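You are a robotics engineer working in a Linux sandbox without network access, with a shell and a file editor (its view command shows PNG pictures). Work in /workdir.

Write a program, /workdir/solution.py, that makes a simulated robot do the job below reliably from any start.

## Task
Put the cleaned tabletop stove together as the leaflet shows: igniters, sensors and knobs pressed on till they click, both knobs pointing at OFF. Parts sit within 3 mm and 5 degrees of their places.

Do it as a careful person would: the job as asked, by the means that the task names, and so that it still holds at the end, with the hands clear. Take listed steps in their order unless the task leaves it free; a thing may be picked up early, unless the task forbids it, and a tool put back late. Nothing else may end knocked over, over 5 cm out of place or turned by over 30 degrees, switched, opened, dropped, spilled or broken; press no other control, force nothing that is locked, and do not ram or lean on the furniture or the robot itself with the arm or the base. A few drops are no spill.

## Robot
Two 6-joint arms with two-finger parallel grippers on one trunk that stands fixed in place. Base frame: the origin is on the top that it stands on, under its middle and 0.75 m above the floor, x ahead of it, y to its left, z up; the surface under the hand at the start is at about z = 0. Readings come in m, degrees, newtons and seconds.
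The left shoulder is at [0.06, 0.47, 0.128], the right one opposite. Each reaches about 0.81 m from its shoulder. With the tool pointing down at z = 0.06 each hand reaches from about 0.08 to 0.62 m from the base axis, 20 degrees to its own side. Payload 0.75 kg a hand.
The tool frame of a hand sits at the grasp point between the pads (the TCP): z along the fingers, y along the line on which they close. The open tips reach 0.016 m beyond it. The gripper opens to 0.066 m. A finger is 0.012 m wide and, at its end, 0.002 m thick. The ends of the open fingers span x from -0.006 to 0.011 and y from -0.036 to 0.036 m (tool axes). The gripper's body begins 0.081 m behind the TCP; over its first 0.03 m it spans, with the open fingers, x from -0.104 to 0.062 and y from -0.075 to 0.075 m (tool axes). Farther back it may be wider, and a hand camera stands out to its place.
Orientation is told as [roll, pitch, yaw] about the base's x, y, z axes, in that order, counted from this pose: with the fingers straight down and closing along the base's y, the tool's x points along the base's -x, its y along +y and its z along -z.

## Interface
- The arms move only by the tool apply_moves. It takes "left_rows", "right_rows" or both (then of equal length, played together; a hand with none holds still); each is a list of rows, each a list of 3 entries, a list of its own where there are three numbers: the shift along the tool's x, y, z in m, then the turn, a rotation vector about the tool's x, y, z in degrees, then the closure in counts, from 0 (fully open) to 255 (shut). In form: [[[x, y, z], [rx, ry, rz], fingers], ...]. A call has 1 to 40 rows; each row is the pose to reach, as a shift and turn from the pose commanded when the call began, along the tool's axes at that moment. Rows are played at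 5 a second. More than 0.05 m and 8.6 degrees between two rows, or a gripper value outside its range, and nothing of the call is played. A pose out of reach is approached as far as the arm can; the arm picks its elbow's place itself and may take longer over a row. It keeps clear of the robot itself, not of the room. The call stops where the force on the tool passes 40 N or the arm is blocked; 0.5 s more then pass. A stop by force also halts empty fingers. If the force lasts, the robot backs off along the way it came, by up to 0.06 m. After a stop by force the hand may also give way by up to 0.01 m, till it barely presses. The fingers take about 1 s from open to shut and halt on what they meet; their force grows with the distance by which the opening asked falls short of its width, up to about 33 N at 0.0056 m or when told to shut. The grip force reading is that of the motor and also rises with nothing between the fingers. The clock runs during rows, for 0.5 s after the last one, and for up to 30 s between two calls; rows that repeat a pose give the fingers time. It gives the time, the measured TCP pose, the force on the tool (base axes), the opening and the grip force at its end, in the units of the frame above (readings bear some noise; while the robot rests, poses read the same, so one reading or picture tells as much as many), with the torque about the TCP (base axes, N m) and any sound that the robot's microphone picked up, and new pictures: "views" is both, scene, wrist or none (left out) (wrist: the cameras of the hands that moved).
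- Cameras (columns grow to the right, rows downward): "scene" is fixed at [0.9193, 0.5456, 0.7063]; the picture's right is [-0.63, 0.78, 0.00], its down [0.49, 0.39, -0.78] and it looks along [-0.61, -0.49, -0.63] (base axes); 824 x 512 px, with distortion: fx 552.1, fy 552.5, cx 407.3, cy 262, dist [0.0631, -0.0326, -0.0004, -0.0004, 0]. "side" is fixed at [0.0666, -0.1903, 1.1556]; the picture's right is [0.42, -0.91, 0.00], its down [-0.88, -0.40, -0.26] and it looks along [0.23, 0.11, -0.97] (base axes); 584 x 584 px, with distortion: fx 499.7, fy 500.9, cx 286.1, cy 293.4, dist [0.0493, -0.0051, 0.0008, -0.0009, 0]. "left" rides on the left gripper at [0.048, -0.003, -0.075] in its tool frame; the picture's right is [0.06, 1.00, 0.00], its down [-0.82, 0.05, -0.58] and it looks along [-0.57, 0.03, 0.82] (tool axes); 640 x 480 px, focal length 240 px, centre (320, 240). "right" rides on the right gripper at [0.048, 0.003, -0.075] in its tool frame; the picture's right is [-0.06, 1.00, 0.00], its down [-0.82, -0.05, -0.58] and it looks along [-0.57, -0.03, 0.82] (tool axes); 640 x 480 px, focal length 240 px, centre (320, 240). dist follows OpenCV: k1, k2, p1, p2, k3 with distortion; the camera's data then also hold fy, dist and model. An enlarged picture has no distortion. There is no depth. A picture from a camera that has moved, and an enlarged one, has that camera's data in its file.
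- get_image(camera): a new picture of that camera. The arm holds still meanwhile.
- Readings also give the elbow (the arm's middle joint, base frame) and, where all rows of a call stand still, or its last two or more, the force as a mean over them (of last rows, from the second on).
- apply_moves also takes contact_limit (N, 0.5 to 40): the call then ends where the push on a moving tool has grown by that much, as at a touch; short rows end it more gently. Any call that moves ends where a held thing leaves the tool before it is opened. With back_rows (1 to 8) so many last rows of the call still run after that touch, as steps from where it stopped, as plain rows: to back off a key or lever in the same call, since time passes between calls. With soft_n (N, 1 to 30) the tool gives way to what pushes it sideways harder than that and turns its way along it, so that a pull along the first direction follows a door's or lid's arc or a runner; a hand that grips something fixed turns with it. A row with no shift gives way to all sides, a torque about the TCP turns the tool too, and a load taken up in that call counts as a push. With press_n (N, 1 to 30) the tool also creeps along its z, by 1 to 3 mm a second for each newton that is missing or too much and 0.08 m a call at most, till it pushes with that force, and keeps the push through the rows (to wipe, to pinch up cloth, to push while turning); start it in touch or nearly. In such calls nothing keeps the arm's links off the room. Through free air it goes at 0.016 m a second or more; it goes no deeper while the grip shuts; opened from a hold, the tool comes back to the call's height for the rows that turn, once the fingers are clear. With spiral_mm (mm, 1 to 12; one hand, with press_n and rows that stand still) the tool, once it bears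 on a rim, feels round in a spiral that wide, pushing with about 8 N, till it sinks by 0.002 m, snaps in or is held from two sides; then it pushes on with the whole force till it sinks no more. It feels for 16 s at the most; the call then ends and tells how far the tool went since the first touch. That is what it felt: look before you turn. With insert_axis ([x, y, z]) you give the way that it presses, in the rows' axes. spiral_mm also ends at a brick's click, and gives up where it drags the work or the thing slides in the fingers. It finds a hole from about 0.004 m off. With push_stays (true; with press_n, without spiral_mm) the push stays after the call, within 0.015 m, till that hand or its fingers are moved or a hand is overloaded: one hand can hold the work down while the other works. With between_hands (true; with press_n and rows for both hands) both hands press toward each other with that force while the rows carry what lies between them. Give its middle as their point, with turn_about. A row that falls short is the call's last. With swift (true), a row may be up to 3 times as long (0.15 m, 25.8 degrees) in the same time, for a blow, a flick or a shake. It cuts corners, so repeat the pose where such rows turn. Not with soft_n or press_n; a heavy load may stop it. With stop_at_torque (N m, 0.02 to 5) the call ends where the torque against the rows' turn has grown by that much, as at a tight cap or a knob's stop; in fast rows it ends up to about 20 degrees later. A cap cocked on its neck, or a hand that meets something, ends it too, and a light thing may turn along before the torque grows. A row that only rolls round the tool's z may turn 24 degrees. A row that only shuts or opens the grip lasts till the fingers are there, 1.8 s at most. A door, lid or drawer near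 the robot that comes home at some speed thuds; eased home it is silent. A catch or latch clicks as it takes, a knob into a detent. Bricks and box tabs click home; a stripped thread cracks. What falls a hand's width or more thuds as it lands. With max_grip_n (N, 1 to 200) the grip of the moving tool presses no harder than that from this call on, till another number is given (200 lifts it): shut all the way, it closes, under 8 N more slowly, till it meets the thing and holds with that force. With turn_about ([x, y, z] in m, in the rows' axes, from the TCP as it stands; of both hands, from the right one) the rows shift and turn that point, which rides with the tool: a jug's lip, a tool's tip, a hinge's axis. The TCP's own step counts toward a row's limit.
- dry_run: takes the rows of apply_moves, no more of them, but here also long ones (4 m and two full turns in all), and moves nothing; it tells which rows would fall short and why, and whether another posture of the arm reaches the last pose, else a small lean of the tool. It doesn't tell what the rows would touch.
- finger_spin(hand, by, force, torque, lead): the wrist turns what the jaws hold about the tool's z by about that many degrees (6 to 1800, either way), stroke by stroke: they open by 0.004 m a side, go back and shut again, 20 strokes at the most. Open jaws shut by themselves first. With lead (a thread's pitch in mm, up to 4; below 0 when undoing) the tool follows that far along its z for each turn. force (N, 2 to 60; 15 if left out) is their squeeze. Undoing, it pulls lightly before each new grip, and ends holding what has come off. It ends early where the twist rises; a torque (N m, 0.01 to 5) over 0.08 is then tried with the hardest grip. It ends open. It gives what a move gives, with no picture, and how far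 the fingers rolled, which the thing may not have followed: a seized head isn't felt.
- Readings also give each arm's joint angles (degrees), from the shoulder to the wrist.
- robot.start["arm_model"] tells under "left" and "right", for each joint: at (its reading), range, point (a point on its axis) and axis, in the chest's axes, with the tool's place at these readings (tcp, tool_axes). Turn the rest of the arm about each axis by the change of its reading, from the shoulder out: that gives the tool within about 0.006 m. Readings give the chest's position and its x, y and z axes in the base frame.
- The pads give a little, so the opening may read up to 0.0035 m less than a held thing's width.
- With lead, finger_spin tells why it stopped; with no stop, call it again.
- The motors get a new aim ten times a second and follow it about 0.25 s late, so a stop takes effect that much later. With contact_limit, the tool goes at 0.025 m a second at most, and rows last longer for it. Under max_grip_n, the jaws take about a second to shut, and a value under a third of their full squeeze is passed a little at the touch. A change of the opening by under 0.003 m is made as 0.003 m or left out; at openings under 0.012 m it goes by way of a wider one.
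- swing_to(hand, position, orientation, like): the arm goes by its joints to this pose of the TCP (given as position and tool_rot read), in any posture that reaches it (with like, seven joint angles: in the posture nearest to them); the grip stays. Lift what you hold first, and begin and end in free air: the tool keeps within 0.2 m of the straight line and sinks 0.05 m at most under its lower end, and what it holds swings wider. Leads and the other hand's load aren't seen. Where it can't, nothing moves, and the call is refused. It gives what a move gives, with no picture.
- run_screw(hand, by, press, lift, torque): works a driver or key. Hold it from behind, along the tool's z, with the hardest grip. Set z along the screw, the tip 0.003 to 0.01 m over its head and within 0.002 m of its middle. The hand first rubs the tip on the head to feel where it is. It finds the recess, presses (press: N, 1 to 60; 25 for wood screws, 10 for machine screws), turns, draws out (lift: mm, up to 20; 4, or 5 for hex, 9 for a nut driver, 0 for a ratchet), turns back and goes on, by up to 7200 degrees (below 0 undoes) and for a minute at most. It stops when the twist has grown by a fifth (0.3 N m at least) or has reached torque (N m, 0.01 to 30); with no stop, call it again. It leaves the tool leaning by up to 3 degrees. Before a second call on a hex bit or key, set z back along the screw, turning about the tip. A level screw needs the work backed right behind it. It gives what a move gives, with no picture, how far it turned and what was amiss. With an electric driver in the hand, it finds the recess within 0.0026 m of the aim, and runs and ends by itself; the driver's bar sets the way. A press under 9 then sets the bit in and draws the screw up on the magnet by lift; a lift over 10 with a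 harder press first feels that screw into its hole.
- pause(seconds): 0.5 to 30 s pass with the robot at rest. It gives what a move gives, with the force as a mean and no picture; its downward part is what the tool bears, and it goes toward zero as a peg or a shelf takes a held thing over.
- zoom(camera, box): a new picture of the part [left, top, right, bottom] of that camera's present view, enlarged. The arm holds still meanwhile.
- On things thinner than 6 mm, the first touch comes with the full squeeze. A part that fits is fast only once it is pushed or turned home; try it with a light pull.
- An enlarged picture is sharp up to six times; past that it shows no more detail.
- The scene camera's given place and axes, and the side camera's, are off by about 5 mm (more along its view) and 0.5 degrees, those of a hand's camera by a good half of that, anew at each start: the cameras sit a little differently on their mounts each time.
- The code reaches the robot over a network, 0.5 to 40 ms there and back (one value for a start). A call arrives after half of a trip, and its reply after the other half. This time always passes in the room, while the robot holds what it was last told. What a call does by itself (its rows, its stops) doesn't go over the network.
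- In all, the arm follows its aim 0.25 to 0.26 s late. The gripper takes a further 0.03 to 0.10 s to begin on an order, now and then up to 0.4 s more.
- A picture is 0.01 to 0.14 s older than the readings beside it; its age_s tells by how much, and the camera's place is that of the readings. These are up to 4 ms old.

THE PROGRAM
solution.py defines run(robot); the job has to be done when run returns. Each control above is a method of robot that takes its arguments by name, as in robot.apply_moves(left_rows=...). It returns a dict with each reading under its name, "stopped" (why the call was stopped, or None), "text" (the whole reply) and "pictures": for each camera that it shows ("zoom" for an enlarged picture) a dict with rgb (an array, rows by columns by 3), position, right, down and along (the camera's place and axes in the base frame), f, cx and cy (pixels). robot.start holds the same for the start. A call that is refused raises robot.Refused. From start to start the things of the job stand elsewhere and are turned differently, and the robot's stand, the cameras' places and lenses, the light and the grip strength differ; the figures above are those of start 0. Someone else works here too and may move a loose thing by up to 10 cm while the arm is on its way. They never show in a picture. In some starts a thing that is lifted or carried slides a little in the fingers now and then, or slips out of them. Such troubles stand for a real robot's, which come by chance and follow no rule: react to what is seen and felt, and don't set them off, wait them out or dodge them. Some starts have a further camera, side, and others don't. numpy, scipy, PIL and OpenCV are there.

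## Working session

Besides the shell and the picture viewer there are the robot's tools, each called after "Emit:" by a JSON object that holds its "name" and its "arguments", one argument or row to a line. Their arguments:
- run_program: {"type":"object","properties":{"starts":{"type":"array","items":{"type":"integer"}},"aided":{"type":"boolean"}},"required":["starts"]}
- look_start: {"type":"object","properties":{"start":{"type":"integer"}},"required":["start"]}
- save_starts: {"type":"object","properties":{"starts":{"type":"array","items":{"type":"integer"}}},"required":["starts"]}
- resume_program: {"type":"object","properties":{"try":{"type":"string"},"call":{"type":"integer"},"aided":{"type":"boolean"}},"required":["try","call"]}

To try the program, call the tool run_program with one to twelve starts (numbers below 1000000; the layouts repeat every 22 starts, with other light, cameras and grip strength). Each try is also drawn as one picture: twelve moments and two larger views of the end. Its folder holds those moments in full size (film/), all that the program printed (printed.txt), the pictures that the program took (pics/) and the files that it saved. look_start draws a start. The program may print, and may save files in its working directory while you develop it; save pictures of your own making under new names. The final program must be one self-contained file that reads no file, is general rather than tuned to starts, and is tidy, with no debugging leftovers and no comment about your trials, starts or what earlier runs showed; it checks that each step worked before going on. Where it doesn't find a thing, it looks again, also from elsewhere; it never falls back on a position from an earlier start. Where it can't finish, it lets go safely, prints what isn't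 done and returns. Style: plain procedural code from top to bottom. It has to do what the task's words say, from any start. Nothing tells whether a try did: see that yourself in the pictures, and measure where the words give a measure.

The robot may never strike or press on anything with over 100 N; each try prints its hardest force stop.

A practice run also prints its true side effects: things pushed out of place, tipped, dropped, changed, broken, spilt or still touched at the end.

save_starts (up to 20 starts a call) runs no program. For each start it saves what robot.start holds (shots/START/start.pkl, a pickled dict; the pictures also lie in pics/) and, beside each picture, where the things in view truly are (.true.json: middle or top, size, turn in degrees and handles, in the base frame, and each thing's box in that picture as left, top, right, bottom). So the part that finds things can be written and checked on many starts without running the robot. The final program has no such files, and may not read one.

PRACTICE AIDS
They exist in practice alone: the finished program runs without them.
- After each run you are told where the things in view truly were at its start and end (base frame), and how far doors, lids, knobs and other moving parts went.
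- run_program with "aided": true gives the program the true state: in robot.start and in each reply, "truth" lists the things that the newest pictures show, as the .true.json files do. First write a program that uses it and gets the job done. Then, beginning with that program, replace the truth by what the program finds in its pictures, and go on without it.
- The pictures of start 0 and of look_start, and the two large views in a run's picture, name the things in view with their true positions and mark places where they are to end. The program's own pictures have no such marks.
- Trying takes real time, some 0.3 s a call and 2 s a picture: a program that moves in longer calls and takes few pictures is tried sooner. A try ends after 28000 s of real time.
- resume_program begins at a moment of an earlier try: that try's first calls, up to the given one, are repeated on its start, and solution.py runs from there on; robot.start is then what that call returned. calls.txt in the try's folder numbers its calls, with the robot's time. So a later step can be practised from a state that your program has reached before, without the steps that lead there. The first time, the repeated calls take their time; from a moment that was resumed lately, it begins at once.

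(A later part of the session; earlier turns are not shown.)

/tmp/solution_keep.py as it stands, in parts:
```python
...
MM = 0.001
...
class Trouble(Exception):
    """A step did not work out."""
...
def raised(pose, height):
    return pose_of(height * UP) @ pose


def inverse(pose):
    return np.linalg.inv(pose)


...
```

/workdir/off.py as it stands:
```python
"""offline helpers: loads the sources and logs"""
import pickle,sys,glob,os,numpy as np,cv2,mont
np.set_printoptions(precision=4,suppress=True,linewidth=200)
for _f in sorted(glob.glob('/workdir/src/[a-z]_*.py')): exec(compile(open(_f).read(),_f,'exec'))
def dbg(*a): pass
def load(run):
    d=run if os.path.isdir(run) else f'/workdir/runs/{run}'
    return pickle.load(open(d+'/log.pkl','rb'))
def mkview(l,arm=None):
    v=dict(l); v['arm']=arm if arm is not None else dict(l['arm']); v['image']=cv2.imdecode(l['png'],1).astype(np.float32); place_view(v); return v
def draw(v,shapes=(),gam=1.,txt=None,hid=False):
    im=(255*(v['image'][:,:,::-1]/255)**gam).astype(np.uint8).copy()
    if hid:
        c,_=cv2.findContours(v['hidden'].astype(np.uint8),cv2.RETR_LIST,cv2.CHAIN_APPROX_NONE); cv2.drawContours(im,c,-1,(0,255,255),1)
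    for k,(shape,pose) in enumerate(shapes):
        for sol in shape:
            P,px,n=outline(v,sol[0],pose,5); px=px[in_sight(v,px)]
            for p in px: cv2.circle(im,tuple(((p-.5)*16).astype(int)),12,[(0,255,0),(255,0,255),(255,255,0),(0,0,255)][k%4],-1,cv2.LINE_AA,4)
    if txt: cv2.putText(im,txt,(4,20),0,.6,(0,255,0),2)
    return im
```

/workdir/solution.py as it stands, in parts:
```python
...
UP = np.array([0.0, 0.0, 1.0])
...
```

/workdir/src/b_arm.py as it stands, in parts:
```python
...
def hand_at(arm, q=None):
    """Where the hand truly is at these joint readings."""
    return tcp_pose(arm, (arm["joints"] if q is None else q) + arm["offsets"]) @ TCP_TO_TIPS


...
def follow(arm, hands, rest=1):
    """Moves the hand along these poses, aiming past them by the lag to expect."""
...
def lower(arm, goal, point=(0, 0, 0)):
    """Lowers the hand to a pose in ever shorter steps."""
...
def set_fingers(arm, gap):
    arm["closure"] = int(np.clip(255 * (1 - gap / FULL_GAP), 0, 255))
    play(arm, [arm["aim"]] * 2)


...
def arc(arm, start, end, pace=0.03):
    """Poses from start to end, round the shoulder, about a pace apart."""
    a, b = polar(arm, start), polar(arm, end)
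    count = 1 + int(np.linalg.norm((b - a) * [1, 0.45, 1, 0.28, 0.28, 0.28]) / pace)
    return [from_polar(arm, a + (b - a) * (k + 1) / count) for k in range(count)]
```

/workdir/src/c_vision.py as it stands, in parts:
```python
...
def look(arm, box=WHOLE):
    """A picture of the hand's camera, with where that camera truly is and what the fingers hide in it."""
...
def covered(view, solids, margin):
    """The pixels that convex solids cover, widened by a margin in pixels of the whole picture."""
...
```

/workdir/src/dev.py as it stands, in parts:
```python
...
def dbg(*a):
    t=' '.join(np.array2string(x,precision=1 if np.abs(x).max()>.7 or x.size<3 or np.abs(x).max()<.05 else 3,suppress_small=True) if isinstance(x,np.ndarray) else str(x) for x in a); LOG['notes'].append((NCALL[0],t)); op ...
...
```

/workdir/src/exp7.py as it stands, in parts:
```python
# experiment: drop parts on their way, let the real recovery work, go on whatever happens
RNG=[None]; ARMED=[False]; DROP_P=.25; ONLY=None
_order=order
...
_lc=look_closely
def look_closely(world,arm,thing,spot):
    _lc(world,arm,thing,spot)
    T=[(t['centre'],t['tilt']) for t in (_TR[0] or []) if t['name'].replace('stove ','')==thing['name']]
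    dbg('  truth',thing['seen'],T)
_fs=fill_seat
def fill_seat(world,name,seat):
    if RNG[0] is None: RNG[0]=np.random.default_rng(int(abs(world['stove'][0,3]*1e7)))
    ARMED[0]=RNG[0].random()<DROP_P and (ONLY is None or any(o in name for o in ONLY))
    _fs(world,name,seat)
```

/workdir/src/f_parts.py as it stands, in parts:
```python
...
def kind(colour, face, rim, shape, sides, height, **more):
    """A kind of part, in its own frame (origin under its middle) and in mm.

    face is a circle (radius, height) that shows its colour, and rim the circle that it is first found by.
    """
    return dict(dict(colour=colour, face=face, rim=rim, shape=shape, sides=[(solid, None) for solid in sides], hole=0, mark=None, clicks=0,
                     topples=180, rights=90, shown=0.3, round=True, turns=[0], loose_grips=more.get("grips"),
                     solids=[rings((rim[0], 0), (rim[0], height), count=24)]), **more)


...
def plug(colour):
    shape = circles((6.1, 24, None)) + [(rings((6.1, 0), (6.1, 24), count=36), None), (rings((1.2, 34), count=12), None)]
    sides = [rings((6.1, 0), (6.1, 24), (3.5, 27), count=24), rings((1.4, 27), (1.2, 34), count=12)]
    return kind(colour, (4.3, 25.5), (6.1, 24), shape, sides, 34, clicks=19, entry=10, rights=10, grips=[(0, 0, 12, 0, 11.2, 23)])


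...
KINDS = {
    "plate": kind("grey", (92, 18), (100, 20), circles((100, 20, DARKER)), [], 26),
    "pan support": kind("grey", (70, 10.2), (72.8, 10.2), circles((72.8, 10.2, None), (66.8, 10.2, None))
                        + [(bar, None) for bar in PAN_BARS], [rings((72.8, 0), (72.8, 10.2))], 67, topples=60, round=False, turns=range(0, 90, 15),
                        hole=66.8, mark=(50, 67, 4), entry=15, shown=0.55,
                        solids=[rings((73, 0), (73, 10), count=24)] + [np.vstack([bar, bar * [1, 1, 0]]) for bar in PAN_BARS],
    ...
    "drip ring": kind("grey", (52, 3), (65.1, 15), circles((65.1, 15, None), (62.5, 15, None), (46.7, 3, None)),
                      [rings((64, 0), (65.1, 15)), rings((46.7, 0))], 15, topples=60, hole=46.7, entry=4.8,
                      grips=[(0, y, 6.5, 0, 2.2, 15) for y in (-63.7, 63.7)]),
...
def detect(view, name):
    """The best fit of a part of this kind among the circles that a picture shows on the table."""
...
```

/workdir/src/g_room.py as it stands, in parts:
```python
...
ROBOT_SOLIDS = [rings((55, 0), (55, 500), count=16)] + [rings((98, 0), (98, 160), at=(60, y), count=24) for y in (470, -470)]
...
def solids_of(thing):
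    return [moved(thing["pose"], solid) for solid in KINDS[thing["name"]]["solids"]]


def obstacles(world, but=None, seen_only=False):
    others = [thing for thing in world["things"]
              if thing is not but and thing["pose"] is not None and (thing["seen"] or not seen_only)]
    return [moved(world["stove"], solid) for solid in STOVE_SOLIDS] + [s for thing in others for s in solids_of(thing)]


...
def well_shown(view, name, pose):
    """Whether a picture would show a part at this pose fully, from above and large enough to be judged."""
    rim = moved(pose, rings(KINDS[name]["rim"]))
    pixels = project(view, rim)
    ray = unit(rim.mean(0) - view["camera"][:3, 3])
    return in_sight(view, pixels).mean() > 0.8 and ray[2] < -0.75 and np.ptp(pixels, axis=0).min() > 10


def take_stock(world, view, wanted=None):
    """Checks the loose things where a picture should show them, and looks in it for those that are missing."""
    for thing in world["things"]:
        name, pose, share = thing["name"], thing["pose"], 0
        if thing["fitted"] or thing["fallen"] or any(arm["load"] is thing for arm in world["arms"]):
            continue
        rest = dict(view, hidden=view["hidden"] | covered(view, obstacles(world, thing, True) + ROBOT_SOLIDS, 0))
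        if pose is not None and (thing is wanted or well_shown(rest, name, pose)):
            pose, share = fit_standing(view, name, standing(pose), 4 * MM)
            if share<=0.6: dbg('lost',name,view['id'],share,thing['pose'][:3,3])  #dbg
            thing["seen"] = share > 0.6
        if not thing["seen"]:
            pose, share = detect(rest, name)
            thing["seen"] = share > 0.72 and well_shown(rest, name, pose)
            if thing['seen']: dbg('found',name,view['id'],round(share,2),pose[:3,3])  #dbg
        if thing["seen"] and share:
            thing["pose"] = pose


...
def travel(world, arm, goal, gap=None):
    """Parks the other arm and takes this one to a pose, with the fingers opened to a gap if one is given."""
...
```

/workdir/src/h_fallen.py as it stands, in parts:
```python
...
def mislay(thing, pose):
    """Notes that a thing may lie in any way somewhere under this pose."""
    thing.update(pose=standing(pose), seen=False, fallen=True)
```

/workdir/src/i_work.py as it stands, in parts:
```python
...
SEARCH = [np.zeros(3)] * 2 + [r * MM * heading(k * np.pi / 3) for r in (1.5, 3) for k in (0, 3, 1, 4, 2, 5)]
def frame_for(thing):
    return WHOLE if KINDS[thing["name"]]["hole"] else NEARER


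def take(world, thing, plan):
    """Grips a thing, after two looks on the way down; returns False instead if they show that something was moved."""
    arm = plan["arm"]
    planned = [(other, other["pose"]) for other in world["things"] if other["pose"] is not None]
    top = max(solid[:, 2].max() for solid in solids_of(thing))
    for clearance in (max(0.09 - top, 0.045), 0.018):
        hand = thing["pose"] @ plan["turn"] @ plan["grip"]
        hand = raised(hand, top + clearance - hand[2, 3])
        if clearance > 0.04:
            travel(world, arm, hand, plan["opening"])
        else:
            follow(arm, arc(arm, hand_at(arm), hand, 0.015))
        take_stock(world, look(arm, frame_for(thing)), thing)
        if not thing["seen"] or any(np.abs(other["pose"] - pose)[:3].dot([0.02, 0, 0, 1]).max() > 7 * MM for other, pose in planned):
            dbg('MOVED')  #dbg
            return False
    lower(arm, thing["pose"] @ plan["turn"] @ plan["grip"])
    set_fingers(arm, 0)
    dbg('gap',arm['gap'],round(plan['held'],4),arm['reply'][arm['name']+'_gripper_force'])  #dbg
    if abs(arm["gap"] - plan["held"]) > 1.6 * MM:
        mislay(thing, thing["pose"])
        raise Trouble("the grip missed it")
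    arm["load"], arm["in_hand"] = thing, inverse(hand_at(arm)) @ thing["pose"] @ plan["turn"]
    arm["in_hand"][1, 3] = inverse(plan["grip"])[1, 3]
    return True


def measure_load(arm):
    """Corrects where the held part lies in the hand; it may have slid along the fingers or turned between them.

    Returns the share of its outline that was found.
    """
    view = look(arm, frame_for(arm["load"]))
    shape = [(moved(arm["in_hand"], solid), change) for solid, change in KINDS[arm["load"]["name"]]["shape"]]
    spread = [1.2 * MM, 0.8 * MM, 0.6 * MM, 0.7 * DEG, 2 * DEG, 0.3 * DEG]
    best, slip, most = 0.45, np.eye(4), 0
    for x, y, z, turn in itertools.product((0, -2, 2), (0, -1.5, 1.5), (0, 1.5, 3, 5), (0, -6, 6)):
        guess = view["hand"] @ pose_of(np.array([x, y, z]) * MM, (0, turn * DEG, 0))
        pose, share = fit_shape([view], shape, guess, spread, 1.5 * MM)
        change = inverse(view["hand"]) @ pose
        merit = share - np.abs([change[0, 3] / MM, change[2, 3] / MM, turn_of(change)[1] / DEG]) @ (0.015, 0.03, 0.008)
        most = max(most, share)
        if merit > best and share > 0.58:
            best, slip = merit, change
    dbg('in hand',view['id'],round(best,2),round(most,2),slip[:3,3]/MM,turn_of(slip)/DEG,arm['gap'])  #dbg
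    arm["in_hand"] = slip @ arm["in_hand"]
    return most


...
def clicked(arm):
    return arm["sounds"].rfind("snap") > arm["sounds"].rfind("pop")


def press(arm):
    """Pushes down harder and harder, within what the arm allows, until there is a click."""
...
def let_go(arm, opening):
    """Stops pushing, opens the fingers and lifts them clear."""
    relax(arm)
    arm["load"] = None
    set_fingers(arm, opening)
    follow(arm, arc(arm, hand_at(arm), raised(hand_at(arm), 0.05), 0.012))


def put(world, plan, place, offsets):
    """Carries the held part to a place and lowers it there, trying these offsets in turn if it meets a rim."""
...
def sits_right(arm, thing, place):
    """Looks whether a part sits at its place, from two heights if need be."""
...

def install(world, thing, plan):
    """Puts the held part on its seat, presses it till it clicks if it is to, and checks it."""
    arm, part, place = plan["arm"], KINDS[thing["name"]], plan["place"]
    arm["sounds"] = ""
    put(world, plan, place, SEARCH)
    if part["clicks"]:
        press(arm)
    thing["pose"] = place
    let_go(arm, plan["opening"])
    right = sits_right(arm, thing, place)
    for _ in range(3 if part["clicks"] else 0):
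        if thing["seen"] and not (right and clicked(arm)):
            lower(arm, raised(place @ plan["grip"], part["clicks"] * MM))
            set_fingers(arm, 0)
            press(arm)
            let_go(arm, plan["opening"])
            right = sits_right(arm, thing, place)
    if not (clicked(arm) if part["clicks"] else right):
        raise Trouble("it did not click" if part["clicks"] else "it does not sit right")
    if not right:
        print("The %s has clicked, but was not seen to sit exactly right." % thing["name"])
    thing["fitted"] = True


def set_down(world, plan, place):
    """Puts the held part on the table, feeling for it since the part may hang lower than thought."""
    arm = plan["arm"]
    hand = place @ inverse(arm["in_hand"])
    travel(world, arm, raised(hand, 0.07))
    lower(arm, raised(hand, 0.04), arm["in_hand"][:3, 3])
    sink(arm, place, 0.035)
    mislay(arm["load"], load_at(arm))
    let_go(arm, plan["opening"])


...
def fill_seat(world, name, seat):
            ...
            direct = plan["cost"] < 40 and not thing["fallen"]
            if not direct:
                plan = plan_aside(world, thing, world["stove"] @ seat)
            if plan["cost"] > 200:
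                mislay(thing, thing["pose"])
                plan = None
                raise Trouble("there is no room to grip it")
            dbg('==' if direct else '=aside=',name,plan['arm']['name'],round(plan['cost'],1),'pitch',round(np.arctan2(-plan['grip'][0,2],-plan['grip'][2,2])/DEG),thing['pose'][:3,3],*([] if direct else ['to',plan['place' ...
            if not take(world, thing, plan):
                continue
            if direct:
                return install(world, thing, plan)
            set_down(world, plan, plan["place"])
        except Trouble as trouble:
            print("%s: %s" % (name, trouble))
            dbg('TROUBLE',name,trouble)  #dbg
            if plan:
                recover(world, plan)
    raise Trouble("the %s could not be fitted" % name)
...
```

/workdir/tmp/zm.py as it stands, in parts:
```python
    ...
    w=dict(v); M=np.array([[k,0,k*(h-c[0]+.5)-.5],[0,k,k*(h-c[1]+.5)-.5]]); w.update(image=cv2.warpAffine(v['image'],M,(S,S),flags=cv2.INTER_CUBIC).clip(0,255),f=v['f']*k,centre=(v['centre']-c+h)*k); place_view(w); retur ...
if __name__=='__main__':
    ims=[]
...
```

View /workdir/tmp/a.png

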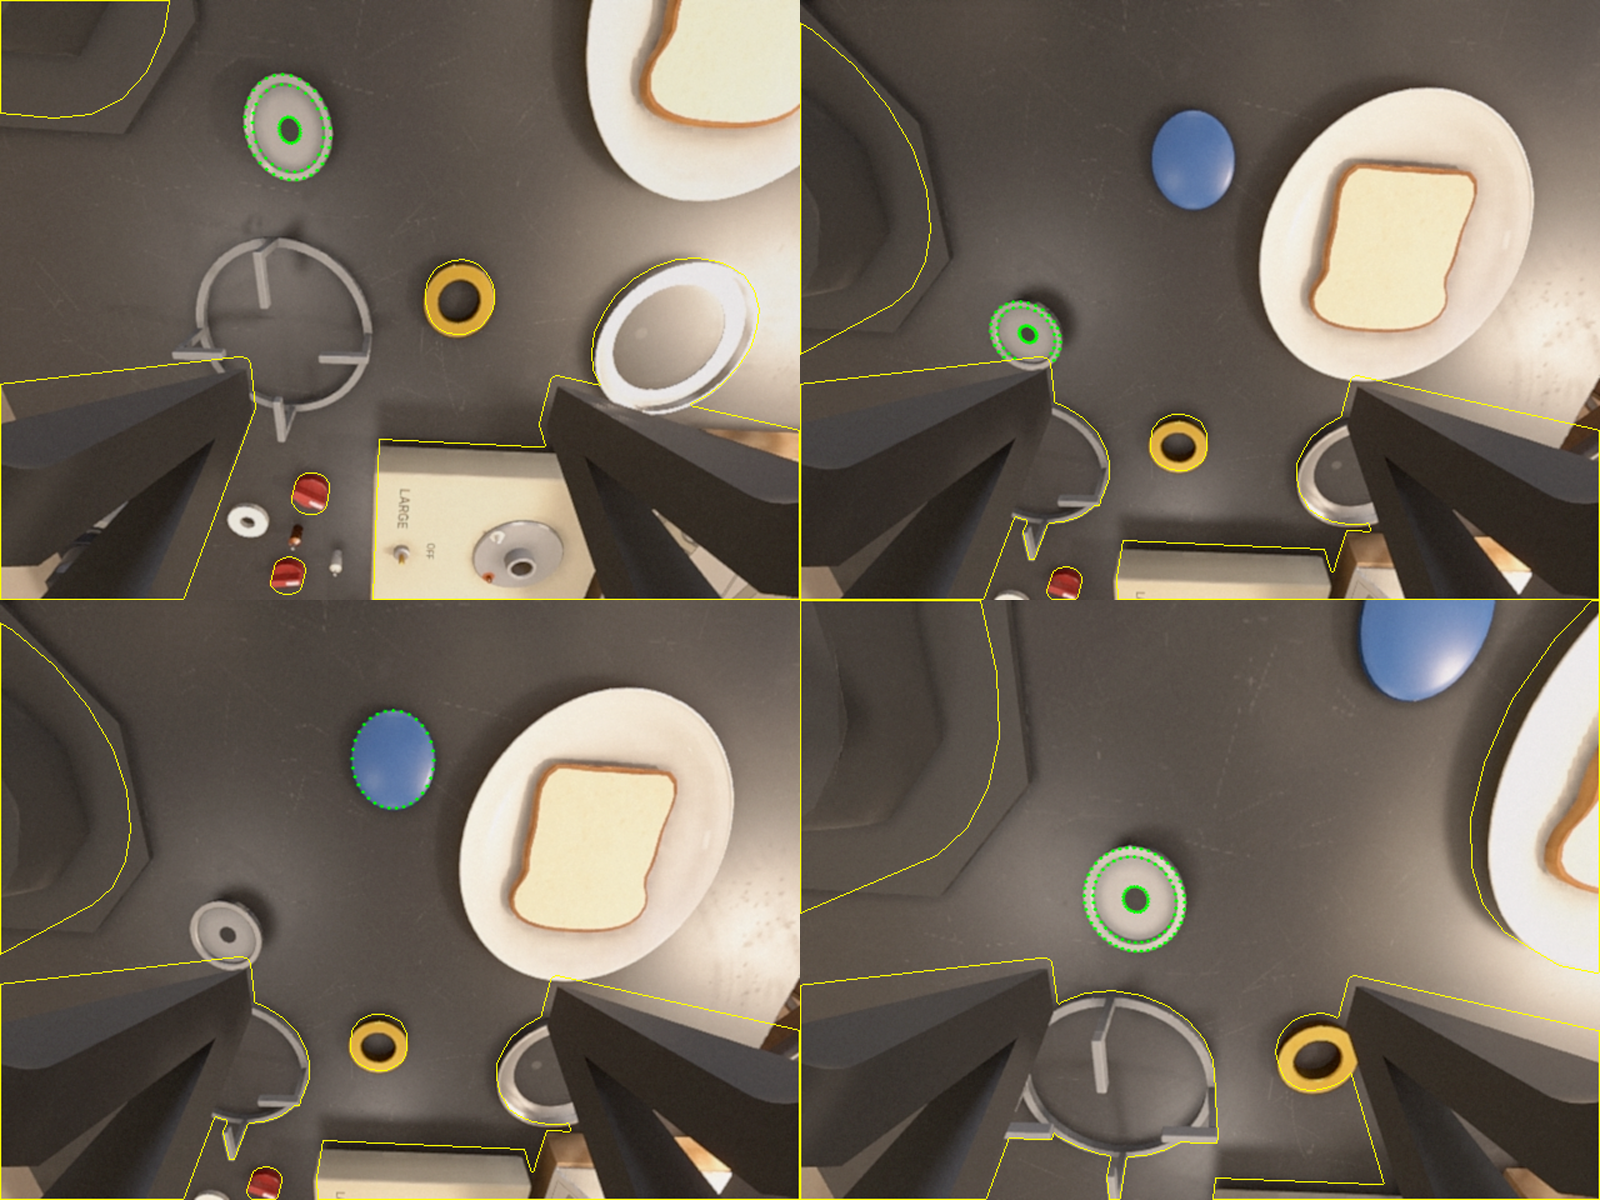

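```bash
cd /workdir; cat > tmp/ds.py <<'E'
import sys; sys.path.insert(0,'/workdir')
from off import *
import collections
from multiprocessing import Pool
def one(d):
    L=load(d); out=[]
    sv=[l for l in L['views'] if l['tag']=='' and l['caller']=='look_at']
    if not sv: return out
    # true places: first pose used for each thing (last known on the table)
    P=collections.defaultdict(list)
    last=[l for l in L['views'] if l['things'] and l['tag']!=''][0]
    for k,t in enumerate(last['things']):
        for l in L['views']:
            if l['things'] and l['tag']!='' and l['things'][k]['seen'] and l['things'][k]['pose'][2,3]<.01:
                P[t['name']].append(l['things'][k]['pose'][:2,3]); break
    for l in sv:
        v=mkview(l); world=dict(stove=l['stove'],things=l['things'],arms=[])
        done=set()
        for thing in l['things']:
            name=thing['name']
            if thing['seen'] or name in done: continue
            done.add(name)
            rest=dict(v,hidden=v['hidden']|covered(v,obstacles(world,thing,True)+ROBOT_SOLIDS,0))
            pose,share=detect(rest,name)
            if pose is None or share<.5: continue
            ok=any(np.linalg.norm(p-pose[:2,3])<.008 for p in P[name])
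            out.append((name,ok,well_shown(rest,name,pose),round(share,2),d[-12:],L['views'].index(l) if False else l['call'],np.round(pose[:2,3],3)))
    return out
if __name__=='__main__':
    ds=sorted(glob.glob('/workdir/runs/027_*')+glob.glob('/workdir/runs/025_*'))
    R=sum(Pool(2).map(one,ds),[])
    for name in KINDS:
        print(name)
        print('   true ',sorted(r[3] for r in R if r[0]==name and r[1] and r[2]))
        print('   false',sorted(r[3] for r in R if r[0]==name and not r[1] and r[2]), '| not well shown',sorted(r[3] for r in R if r[0]==name and not r[1] and not r[2])[-6:])
    for r in R:
        if not r[1] and r[2] and r[3]>.62: print(r)
E
time python3 tmp/ds.py
```

```text
plate
   true  [np.float64(1.0), np.float64(1.0), np.float64(1.0), np.float64(1.0), np.float64(1.0), np.float64(1.0), np.float64(1.0), np.float64(1.0), np.float64(1.0), np.float64(1.0), np.float64(1.0), np.float64(1.0), np.float64(1.0)]
   false [] | not well shown [np.float64(1.0), np.float64(1.0), np.float64(1.0)]
pan support
   true  [np.float64(0.82), np.float64(0.87), np.float64(0.87), np.float64(0.9), np.float64(0.9), np.float64(0.9), np.float64(0.91), np.float64(0.91), np.float64(0.91), np.float64(0.91), np.float64(0.91), np.float64(0.92), np.float64(0.92), np.float64(0.92), np.float64(0.92), np.float64(0.92), np.float64(0.92), np.float64(0.92), np.float64(0.92), np.float64(0.92), np.float64(0.92), np.float64(0.93), np.float64(0.93), np.float64(0.93), np.float64(0.94), np.float64(0.94), np.float64(0.95), np.float64(0.95)]
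   false [] | not well shown []
drip ring
   true  [np.float64(0.74), np.float64(0.74), np.float64(0.76), np.float64(0.78), np.float64(0.82), np.float64(0.83), np.float64(0.84), np.float64(0.86), np.float64(0.87), np.float64(0.88), np.float64(0.88), np.float64(0.89), np.float64(0.89), np.float64(0.89), np.float64(0.9), np.float64(0.9), np.float64(0.9), np.float64(0.9), np.float64(0.91), np.float64(0.91), np.float64(0.91), np.float64(0.92), np.float64(0.92), np.float64(0.92), np.float64(0.94), np.float64(0.94), np.float64(0.97)]
   false [np.float64(0.66), np.float64(0.67)] | not well shown [np.float64(0.6)]
large burner cap
   true  [np.float64(0.69), np.float64(0.95), np.float64(0.95), np.float64(0.95), np.float64(0.98), np.float64(0.98), np.float64(0.98), np.float64(1.0), np.float64(1.0), np.float64(1.0), np.float64(1.0), np.float64(1.0), np.float64(1.0), np.float64(1.0)]
   false [] | not well shown []
small burner cap
   true  [np.float64(0.91), np.float64(0.94), np.float64(1.0), np.float64(1.0), np.float64(1.0), np.float64(1.0), np.float64(1.0), np.float64(1.0), np.float64(1.0), np.float64(1.0), np.float64(1.0), np.float64(1.0), np.float64(1.0), np.float64(1.0)]
   false [] | not well shown []
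large flame ring
   true  [np.float64(0.76), np.float64(0.81), np.float64(0.83), np.float64(0.84), np.float64(0.85), np.float64(0.88), np.float64(0.88), np.float64(0.88), np.float64(0.89), np.float64(0.91), np.float64(0.93), np.float64(0.94), np.float64(0.97), np.float64(0.99)]
   false [] | not well shown []
small flame ring
   true  [np.float64(0.77), np.float64(0.82), np.float64(0.82), np.float64(0.82), np.float64(0.84), np.float64(0.84), np.float64(0.86), np.float64(0.87), np.float64(0.88), np.float64(0.89), np.float64(0.9), np.float64(0.93), np.float64(0.93), np.float64(0.96)]
   false [] | not well shown [np.float64(0.51)]
large burner base
   true  [np.float64(0.68), np.float64(0.7), np.float64(0.73), np.float64(0.76), np.float64(0.79), np.float64(0.82), np.float64(0.83), np.float64(0.87), np.float64(0.87), np.float64(0.87), np.float64(0.88), np.float64(0.88), np.float64(0.9), np.float64(0.92), np.float64(0.92)]
   false [] | not well shown []
small burner base
   true  [np.float64(0.71), np.float64(0.73), np.float64(0.79), np.float64(0.84), np.float64(0.85), np.float64(0.86), np.float64(0.87), np.float64(0.92), np.float64(0.94), np.float64(0.95), np.float64(0.95), np.float64(0.96), np.float64(0.96), np.float64(0.97), np.float64(0.97)]
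   false [np.float64(0.51)] | not well shown []
knob
   true  [np.float64(0.78), np.float64(0.89), np.float64(0.95), np.float64(0.95), np.float64(0.95), np.float64(0.95), np.float64(0.95), np.float64(0.95), np.float64(0.96), np.float64(0.96), np.float64(0.96), np.float64(0.96), np.float64(0.97), np.float64(0.97), np.float64(0.98), np.float64(0.98), np.float64(1.0), np.float64(1.0)]
   false [] | not well shown []
bezel
   true  [np.float64(0.8), np.float64(0.88), np.float64(0.93), np.float64(0.94), np.float64(0.94), np.float64(0.95), np.float64(0.97), np.float64(0.97), np.float64(0.98), np.float64(0.98), np.float64(0.98), np.float64(1.0), np.float64(1.0), np.float64(1.0), np.float64(1.0), np.float64(1.0), np.float64(1.0), np.float64(1.0), np.float64(1.0), np.float64(1.0), np.float64(1.0), np.float64(1.0), np.float64(1.0), np.float64(1.0)]
   false [np.float64(0.53)] | not well shown []
flame sensor
   true  [np.float64(0.85), np.float64(0.85), np.float64(0.86), np.float64(0.88), np.float64(0.9), np.float64(0.9), np.float64(0.92), np.float64(0.93), np.float64(0.93), np.float64(0.94), np.float64(0.95), np.float64(0.95), np.float64(0.95), np.float64(0.96), np.float64(0.96), np.float64(0.97), np.float64(0.97), np.float64(0.99)]
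   false [] | not well shown [np.float64(0.51)]
igniter
   true  [np.float64(0.69), np.float64(0.69), np.float64(0.72), np.float64(0.78), np.float64(0.78), np.float64(0.79), np.float64(0.79), np.float64(0.81), np.float64(0.84), np.float64(0.84), np.float64(0.85), np.float64(0.88), np.float64(0.93), np.float64(0.97), np.float64(0.97), np.float64(0.97), np.float64(1.0)]
   false [np.float64(0.5), np.float64(0.51), np.float64(0.56), np.float64(0.56), np.float64(0.56), np.float64(0.57), np.float64(0.62), np.float64(0.67), np.float64(0.68)] | not well shown [np.float64(0.51), np.float64(0.65), np.float64(0.76), np.float64(0.83)]
('drip ring', False, np.True_, np.float64(0.66), '/025_start91', 36, array([0.459, 0.143]))
('drip ring', False, np.True_, np.float64(0.67), '/025_start91', 38, array([0.46 , 0.143]))
('igniter', False, np.True_, np.float64(0.67), '/025_start91', 48, array([ 0.243, -0.189]))
('igniter', False, np.True_, np.float64(0.68), '027_start113', 40, array([0.269, 0.347]))
real	1m28.609s
user	2m32.850s
sys	0m5.155s
```

```bash
cd /workdir; cp -r src src_027; python3 - <<'E'
import re
p='src/i_work.py'; s=open(p).read()
a=s.index('def take(world'); b=s.index('def measure_load')
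s=s[:a]+'''def distance_between(pose, other):
    """How far two poses are apart, counting a turn by what it does 20 mm from the middle."""
    return np.abs(pose - other)[:3].dot([0.02, 0, 0, 1]).max()


def approach(world, thing, plan):
    """Brings the hand over a thing, with two looks on the way down; tells if all still stands as it was planned for."""
    arm = plan["arm"]
    planned = [(other, other["pose"]) for other in world["things"] if other["pose"] is not None]
    top = max(solid[:, 2].max() for solid in solids_of(thing))
    for clearance in (max(0.09 - top, 0.045), 0.018):
        hand = thing["pose"] @ plan["turn"] @ plan["grip"]
        hand = raised(hand, top + clearance - hand[2, 3])
        if clearance > 0.04:
            travel(world, arm, hand, plan["opening"])
        else:
            follow(arm, arc(arm, hand_at(arm), hand, 0.015))
        take_stock(world, look(arm, frame_for(thing)), thing)
        if not thing["seen"] or any(distance_between(other["pose"], pose) > 7 * MM for other, pose in planned):
            dbg('MOVED')  #dbg
            return False
    return True


def grasp(thing, plan, pose, higher=0.0):
    """Lowers the hand on a thing at this pose, shuts the fingers and checks by their gap that they hold it."""
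    arm = plan["arm"]
    lower(arm, raised(pose @ plan["grip"], higher))
    set_fingers(arm, 0)
    dbg('gap',arm['gap'],round(plan['held'],4),arm['reply'][arm['name']+'_gripper_force'])  #dbg
    if abs(arm["gap"] - plan["held"]) > 1.6 * MM:
        mislay(thing, thing["pose"])
        raise Trouble("the grip missed it")
    arm["load"], arm["in_hand"] = thing, inverse(hand_at(arm)) @ pose
    arm["in_hand"][1, 3] = inverse(plan["grip"])[1, 3]


'''+s[b:]
a=s.index('def install(world'); b=s.index('def set_down')
s=s[:a]+'''def install(world, thing, plan):
    """Puts the held part on its seat, presses it till it clicks if it is to, checks it, and sets it right if need be."""
    arm, part, place = plan["arm"], KINDS[thing["name"]], plan["place"]
    arm["sounds"] = ""
    for attempt in range(4):
        if attempt and part["clicks"]:
            lower(arm, raised(place @ plan["grip"], part["clicks"] * MM))
            set_fingers(arm, 0)
        else:
            if attempt:
                grasp(thing, plan, thing["pose"], 3 * MM)
            put(world, plan, place, SEARCH)
        if part["clicks"]:
            press(arm)
        thing["pose"] = place
        let_go(arm, plan["opening"])
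        right = sits_right(arm, thing, place)
        home = clicked(arm) if part["clicks"] else thing["seen"]
        if right and home or not thing["seen"]:
            break
    if not home:
        mislay(thing, thing["pose"])
        raise Trouble("it did not click" if part["clicks"] else "it does not sit right")
    if not right:
        print("The %s is on its seat, but was not seen to sit exactly right." % thing["name"])
    thing["fitted"] = True


'''+s[b:]
s=s.replace('''            if not take(world, thing, plan):
                continue
''','''            if not approach(world, thing, plan):
                continue
            grasp(thing, plan, thing["pose"] @ plan["turn"])
''')
open(p,'w').write(s)
E
grep -n "fallen" src/*.py | cut -c1-170
```

```text
src/g_room.py:11:    things = [dict(name=name, pose=None, seen=False, fallen=False, fitted=False)
src/g_room.py:42:        if thing["fitted"] or thing["fallen"] or any(arm["load"] is thing for arm in world["arms"]):
src/h_fallen.py:59:def detect_fallen(world, views, thing, spot, reach):
src/h_fallen.py:102:        pose, merit = detect_fallen(world, views, thing, spot, reach) if views else (None, 0)
src/h_fallen.py:109:    thing.update(pose=pose, seen=True, fallen=True)
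src/h_fallen.py:113:            thing.update(pose=pose, fallen=False)
src/h_fallen.py:119:    if not thing["fallen"]:
src/h_fallen.py:131:    thing.update(pose=standing(pose), seen=False, fallen=True)
src/i_work.py:145:        thing.update(pose=pose if share > 0.5 else place, seen=share > 0.5, fallen=share <= 0.5)
src/i_work.py:196:            set_down(world, plan, plan["place"] if thing["fallen"] else thing["pose"] @ plan["turn"])
src/i_work.py:231:            direct = plan["cost"] < 40 and not thing["fallen"]
```

```bash
cd /workdir; python3 - <<'E'
p='src/i_work.py'; s=open(p).read()
s=s.replace('''    arm["load"], arm["in_hand"] = thing, inverse(hand_at(arm)) @ pose
''','''    arm["load"], arm["in_hand"], plan["source"] = thing, inverse(hand_at(arm)) @ pose, pose
''')
s=s.replace('''plan["place"] if thing["fallen"] else thing["pose"] @ plan["turn"])''','''plan["place" if thing["fallen"] else "source"])''')
open(p,'w').write(s)
p='src/g_room.py'; s=open(p).read()
s=s.replace('share > 0.72 and well_shown','share > KINDS[name]["sure"] and well_shown')
open(p,'w').write(s)
p='src/f_parts.py'; s=open(p).read()
s=s.replace('shown=0.3, round','sure=0.64, shown=0.3, round')
s=s.replace('entry=10, rights=10,','entry=10, rights=10, sure=0.72,')
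s=s.replace('topples=60, hole=46.7, entry=4.8,','topples=60, hole=46.7, entry=4.8, sure=0.72,')
open(p,'w').write(s)
p='src/exp7.py'; s=open(p).read()
s=s.replace("DROP_P=.25; ONLY=None","DROP_P=.5; ONLY=('cap','flame ring','pan','bezel'); SKIP=('sensor','igniter','knob'); FAILED=[]")
s=s.replace("def look_closely(world,arm,thing,spot):\n    _lc(world,arm,thing,spot)","def look_closely(world,thing,spot):\n    _lc(world,thing,spot)")
s=s.replace("    _fs(world,name,seat)","""    if any(o in name for o in SKIP) or name.replace('burner cap','flame ring') in FAILED: return
    try: _fs(world,name,seat)
    except Trouble as t: dbg('GAVE UP',name); FAILED.append(name)
AROUND=AROUND[:7]""")
open(p,'w').write(s)
E
grep -n "sure" src/[a-z]_*.py | cut -c1-150; tail -12 src/exp7.py; cp solution.py sol_027.py; ./mk.sh exp7.py
```

```text
src/a_head.py:4:table and fitted one by one: looked at, gripped, measured in the hand, lowered or pressed home, and checked.
src/b_arm.py:19:               units=np.array([-side, 1, 1, 1, 1, 1]) * DEG, offsets=np.zeros(6), closure=0, load=None, sounds="")
src/b_arm.py:100:        rows = [[step[:3, 3].tolist(), (turn_of(step) / DEG).tolist(), arm["closure"]] for step in steps]
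src/b_arm.py:155:    arm["closure"] = int(np.clip(255 * (1 - gap / FULL_GAP), 0, 255))
src/f_parts.py:14:                     topples=180, rights=90, sure=0.64, shown=0.3, round=True, turns=[0], loose_grips=more.get("grips"),
src/f_parts.py:25:    return kind(colour, (4.3, 25.5), (6.1, 24), shape, sides, 34, clicks=19, entry=10, rights=10, sure=0.72, grips=[(0, 0, 12, 0, 11
src/f_parts.py:58:                      [rings((64, 0), (65.1, 15)), rings((46.7, 0))], 15, topples=60, hole=46.7, entry=4.8, sure=0.72,
src/g_room.py:51:            thing["seen"] = share > KINDS[name]["sure"] and well_shown(rest, name, pose)
src/i_work.py:48:def measure_load(arm):
src/i_work.py:126:        if abs(arm["gap"] - plan["held"]) > 2.5 * MM or measure_load(arm) < part["shown"]:
src/i_work.py:201:    if arm["closure"] == 255:
def look_closely(world,thing,spot):
    _lc(world,thing,spot)
    T=[(t['centre'],t['tilt']) for t in (_TR[0] or []) if t['name'].replace('stove ','')==thing['name']]
    dbg('  truth',thing['seen'],T)
_fs=fill_seat
def fill_seat(world,name,seat):
    if RNG[0] is None: RNG[0]=np.random.default_rng(int(abs(world['stove'][0,3]*1e7)))
    ARMED[0]=RNG[0].random()<DROP_P and (ONLY is None or any(o in name for o in ONLY))
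    if any(o in name for o in SKIP) or name.replace('burner cap','flame ring') in FAILED: return
    try: _fs(world,name,seat)
    except Trouble as t: dbg('GAVE UP',name); FAILED.append(name)
AROUND=AROUND[:7]
```

Emit:
{"name": "run_program", "arguments": {
  "starts": [132,133,135,137],
  "aided": true
}}

```text
start 132: the program ran to its end; ended at 1369 s after 654 calls; force stops 0; side effects: none; picture: runs/028_start132/film.png
truly, at the start (base frame, m): drip ring middle [0.502, 0.245, 0.008], turned -85.0 degrees; large burner base middle [0.244, 0.388, 0.014], turned -118.0 degrees; large flame ring middle [0.341, 0.398, 0.008], turned -87.0 degrees; large burner cap middle [0.323, 0.48, 0.007], turned -78.0 degrees; pan support middle [0.268, 0.241, 0.034], turned -89.0 degrees; knob bezel middle [0.122, 0.071, 0.004], turned -58.0 degrees; drip ring middle [0.527, -0.347, 0.008], turned -93.0 degrees; small burner base middle [0.277, -0.49, 0.014], turned -106.0 degrees; small flame ring middle [0.357, -0.485, 0.008], turned -74.0 degrees; small burner cap middle [0.443, -0.473, 0.007], turned -85.0 degrees; pan support middle [0.205, -0.351, 0.034], turned -95.0 degrees; knob bezel middle [0.325, -0.337, 0.004], turned -101.0 degrees; igniter middle [0.183, -0.075, 0.017], turned -176.0 degrees; flame sensor middle [0.186, 0.012, 0.017], turned -143.0 degrees; stove knob middle [0.213, 0.071, 0.013], turned -121.0 degrees; igniter middle [0.246, -0.048, 0.017], turned -175.0 degrees
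truly, at the end (base frame, m): drip ring middle [0.428, 0.036, 0.066], turned -148.0 degrees; large burner base middle [0.428, 0.037, 0.077], turned -149.0 degrees; large flame ring middle [0.427, 0.037, 0.093], turned -132.0 degrees; large burner cap middle [0.427, 0.037, 0.102], turned -144.0 degrees; pan support middle [0.428, 0.035, 0.092], turned 91.0 degrees; knob bezel middle [0.31, 0.036, 0.062], turned -28.0 degrees; drip ring middle [0.427, -0.147, 0.066], turned -35.0 degrees; small burner base middle [0.428, -0.147, 0.077], turned -75.0 degrees; small flame ring middle [0.428, -0.147, 0.093], turned 1.0 degrees; small burner cap middle [0.427, -0.147, 0.102], turned -26.0 degrees; pan support middle [0.426, -0.148, 0.092], turned -91.0 degrees; knob bezel middle [0.31, -0.147, 0.062], turned -37.0 degrees; igniter middle [0.183, -0.075, 0.017], turned -176.0 degrees; flame sensor middle [0.186, 0.012, 0.017], turned -143.0 degrees; stove knob middle [0.213, 0.071, 0.013], turned -121.0 degrees; igniter middle [0.246, -0.048, 0.017], turned -175.0 degrees
large burner cap: the held thing left the tool
pan support: the held thing left the tool
pan support: it has shifted in the fingers
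pan support: it has shifted in the fingers
pan support: it has shifted in the fingers
bezel: the held thing left the tool
The stove is put together.

start 133: the program ran to its end; ended at 1473 s after 737 calls; force stops 0; side effects: none; picture: runs/028_start133/film.png
truly, at the start (base frame, m): drip ring middle [0.515, 0.246, 0.008], turned -101.0 degrees; large burner base middle [0.241, 0.37, 0.014], turned -92.0 degrees; large flame ring middle [0.337, 0.4, 0.008], turned -72.0 degrees; large burner cap middle [0.209, 0.449, 0.007], turned -77.0 degrees; pan support middle [0.27, 0.238, 0.034], turned -94.0 degrees; knob bezel middle [0.226, 0.131, 0.004], turned -89.0 degrees; drip ring middle [0.558, -0.351, 0.008], turned -93.0 degrees; small burner base middle [0.331, -0.475, 0.014], turned -60.0 degrees; small flame ring middle [0.412, -0.354, 0.008], turned -108.0 degrees; small burner cap middle [0.458, -0.509, 0.007], turned -92.0 degrees; pan support middle [0.295, -0.343, 0.034], turned -90.0 degrees; knob bezel middle [0.227, -0.186, 0.004], turned -70.0 degrees; igniter middle [0.231, -0.113, 0.017], turned -144.0 degrees; flame sensor middle [0.218, 0.013, 0.017], turned -150.0 degrees; stove knob middle [0.186, 0.072, 0.013], turned -102.0 degrees; igniter middle [0.234, -0.045, 0.017], turned 144.0 degrees
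truly, at the end (base frame, m): drip ring middle [0.427, 0.037, 0.066], turned -69.0 degrees; large burner base middle [0.428, 0.036, 0.077], turned -103.0 degrees; large flame ring middle [0.428, 0.036, 0.093], turned -99.0 degrees; large burner cap middle [0.363, 0.087, 0.074], turned -130.0 degrees; pan support middle [0.402, 0.176, 0.068], turned 140.0 degrees; knob bezel middle [0.31, 0.036, 0.062], turned -14.0 degrees; drip ring middle [0.429, -0.147, 0.066], turned -50.0 degrees; small burner base middle [0.428, -0.147, 0.077], turned 14.0 degrees; small flame ring middle [0.428, -0.147, 0.093], turned -48.0 degrees; small burner cap middle [0.428, -0.147, 0.102], turned -17.0 degrees; pan support middle [0.428, -0.147, 0.092], turned -90.0 degrees; knob bezel middle [0.309, -0.147, 0.062], turned -90.0 degrees; igniter middle [0.231, -0.113, 0.017], turned -144.0 degrees; flame sensor middle [0.218, 0.013, 0.017], turned -150.0 degrees; stove knob middle [0.186, 0.072, 0.013], turned -102.0 degrees; igniter middle [0.234, -0.045, 0.017], turned 144.0 degrees
drip ring: stopped in row 6 (right hand): the held thing left the tool; the commanded pose is now the measured one
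small flame ring: the held thing left the tool
large burner cap: stopped in row 12 (left hand): the held thing left the tool; the commanded pose is now the measured one
pan support: the held thing left the tool
bezel: the held thing left the tool
bezel: the held thing left the tool
The stove is put together.

start 135: the program ran to its end; ended at 1126 s after 565 calls; force stops 0; side effects: none; picture: runs/028_start135/film.png
truly, at the start (base frame, m): drip ring middle [0.461, 0.146, 0.008], turned -84.0 degrees; large burner base middle [0.142, 0.203, 0.014], turned -73.0 degrees; large flame ring middle [0.332, 0.263, 0.008], turned -89.0 degrees; large burner cap middle [0.277, 0.36, 0.007], turned -121.0 degrees; pan support middle [0.295, 0.133, 0.034], turned -90.0 degrees; knob bezel middle [0.202, 0.025, 0.004], turned -76.0 degrees; drip ring middle [0.535, -0.472, 0.008], turned -85.0 degrees; small burner base middle [0.195, -0.58, 0.014], turned -121.0 degrees; small flame ring middle [0.347, -0.602, 0.008], turned -96.0 degrees; small burner cap middle [0.425, -0.578, 0.007], turned -93.0 degrees; pan support middle [0.27, -0.458, 0.034], turned -88.0 degrees; knob bezel middle [0.126, -0.208, 0.004], turned -69.0 degrees; igniter middle [0.247, -0.123, 0.017], turned 154.0 degrees; flame sensor middle [0.188, -0.084, 0.017], turned 179.0 degrees; stove knob middle [0.238, -0.046, 0.013], turned -125.0 degrees; igniter middle [0.249, -0.188, 0.017], turned 169.0 degrees
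truly, at the end (base frame, m): drip ring middle [0.427, -0.063, 0.066], turned -72.0 degrees; large burner base middle [0.428, -0.063, 0.077], turned 15.0 degrees; large flame ring middle [0.427, -0.062, 0.093], turned -30.0 degrees; large burner cap middle [0.426, -0.062, 0.102], turned 161.0 degrees; pan support middle [0.426, -0.062, 0.092], turned -180.0 degrees; knob bezel middle [0.31, -0.062, 0.062], turned -151.0 degrees; drip ring middle [0.427, -0.247, 0.066], turned -39.0 degrees; small burner base middle [0.428, -0.247, 0.077], turned -45.0 degrees; small flame ring middle [0.428, -0.247, 0.093], turned -70.0 degrees; small burner cap middle [0.428, -0.247, 0.102], turned 24.0 degrees; pan support middle [0.427, -0.247, 0.092], turned -90.0 degrees; knob bezel middle [0.309, -0.247, 0.062], turned -145.0 degrees; igniter middle [0.247, -0.123, 0.017], turned 154.0 degrees; flame sensor middle [0.188, -0.084, 0.017], turned 179.0 degrees; stove knob middle [0.238, -0.046, 0.013], turned -125.0 degrees; igniter middle [0.249, -0.188, 0.017], turned 169.0 degrees
small flame ring: the held thing left the tool
large burner cap: the held thing left the tool
small burner cap: the held thing left the tool
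The stove is put together.

start 137: the program ran to its end; ended at 1258 s after 561 calls; force stops 0; side effects: none; picture: runs/028_start137/film.png
truly, at the start (base frame, m): drip ring middle [0.532, 0.252, 0.008], turned -87.0 degrees; large burner base middle [0.165, 0.312, 0.014], turned -112.0 degrees; large flame ring middle [0.343, 0.353, 0.008], turned -97.0 degrees; large burner cap middle [0.213, 0.476, 0.007], turned -108.0 degrees; pan support middle [0.296, 0.234, 0.034], turned -90.0 degrees; knob bezel middle [0.17, 0.133, 0.004], turned -97.0 degrees; drip ring middle [0.497, -0.346, 0.008], turned -89.0 degrees; small burner base middle [0.22, -0.498, 0.014], turned -90.0 degrees; small flame ring middle [0.427, -0.479, 0.008], turned -89.0 degrees; small burner cap middle [0.509, -0.463, 0.007], turned -66.0 degrees; pan support middle [0.266, -0.361, 0.034], turned -91.0 degrees; knob bezel middle [0.111, -0.122, 0.004], turned -58.0 degrees; igniter middle [0.251, -0.146, 0.017], turned 145.0 degrees; flame sensor middle [0.188, -0.023, 0.017], turned 180.0 degrees; stove knob middle [0.179, 0.058, 0.013], turned -143.0 degrees; igniter middle [0.24, -0.186, 0.017], turned -165.0 degrees
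truly, at the end (base frame, m): drip ring middle [0.428, 0.037, 0.066], turned -59.0 degrees; large burner base middle [0.428, 0.036, 0.077], turned -97.0 degrees; large flame ring middle [0.428, 0.036, 0.093], turned -172.0 degrees; large burner cap middle [0.427, 0.036, 0.102], turned 73.0 degrees; pan support middle [0.428, 0.036, 0.092], turned -89.0 degrees; knob bezel middle [0.31, 0.036, 0.062], turned -22.0 degrees; drip ring middle [0.428, -0.147, 0.066], turned -32.0 degrees; small burner base middle [0.428, -0.147, 0.077], turned -45.0 degrees; small flame ring middle [0.428, -0.147, 0.093], turned -27.0 degrees; small burner cap middle [0.428, -0.147, 0.102], turned -86.0 degrees; pan support middle [0.429, -0.147, 0.092], turned -90.0 degrees; knob bezel middle [0.31, -0.147, 0.062], turned -133.0 degrees; igniter middle [0.251, -0.146, 0.017], turned 145.0 degrees; flame sensor middle [0.188, -0.023, 0.017], turned 180.0 degrees; stove knob middle [0.179, 0.058, 0.013], turned -143.0 degrees; igniter middle [0.24, -0.186, 0.017], turned -165.0 degrees
small flame ring: the held thing left the tool
small burner cap: the held thing left the tool
pan support: stopped in row 27 (left hand): the held thing left the tool; the commanded pose is now the measured one
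pan support: stopped in row 8 (right hand): the held thing left the tool; the commanded pose is now the measured one
The stove is put together.
```

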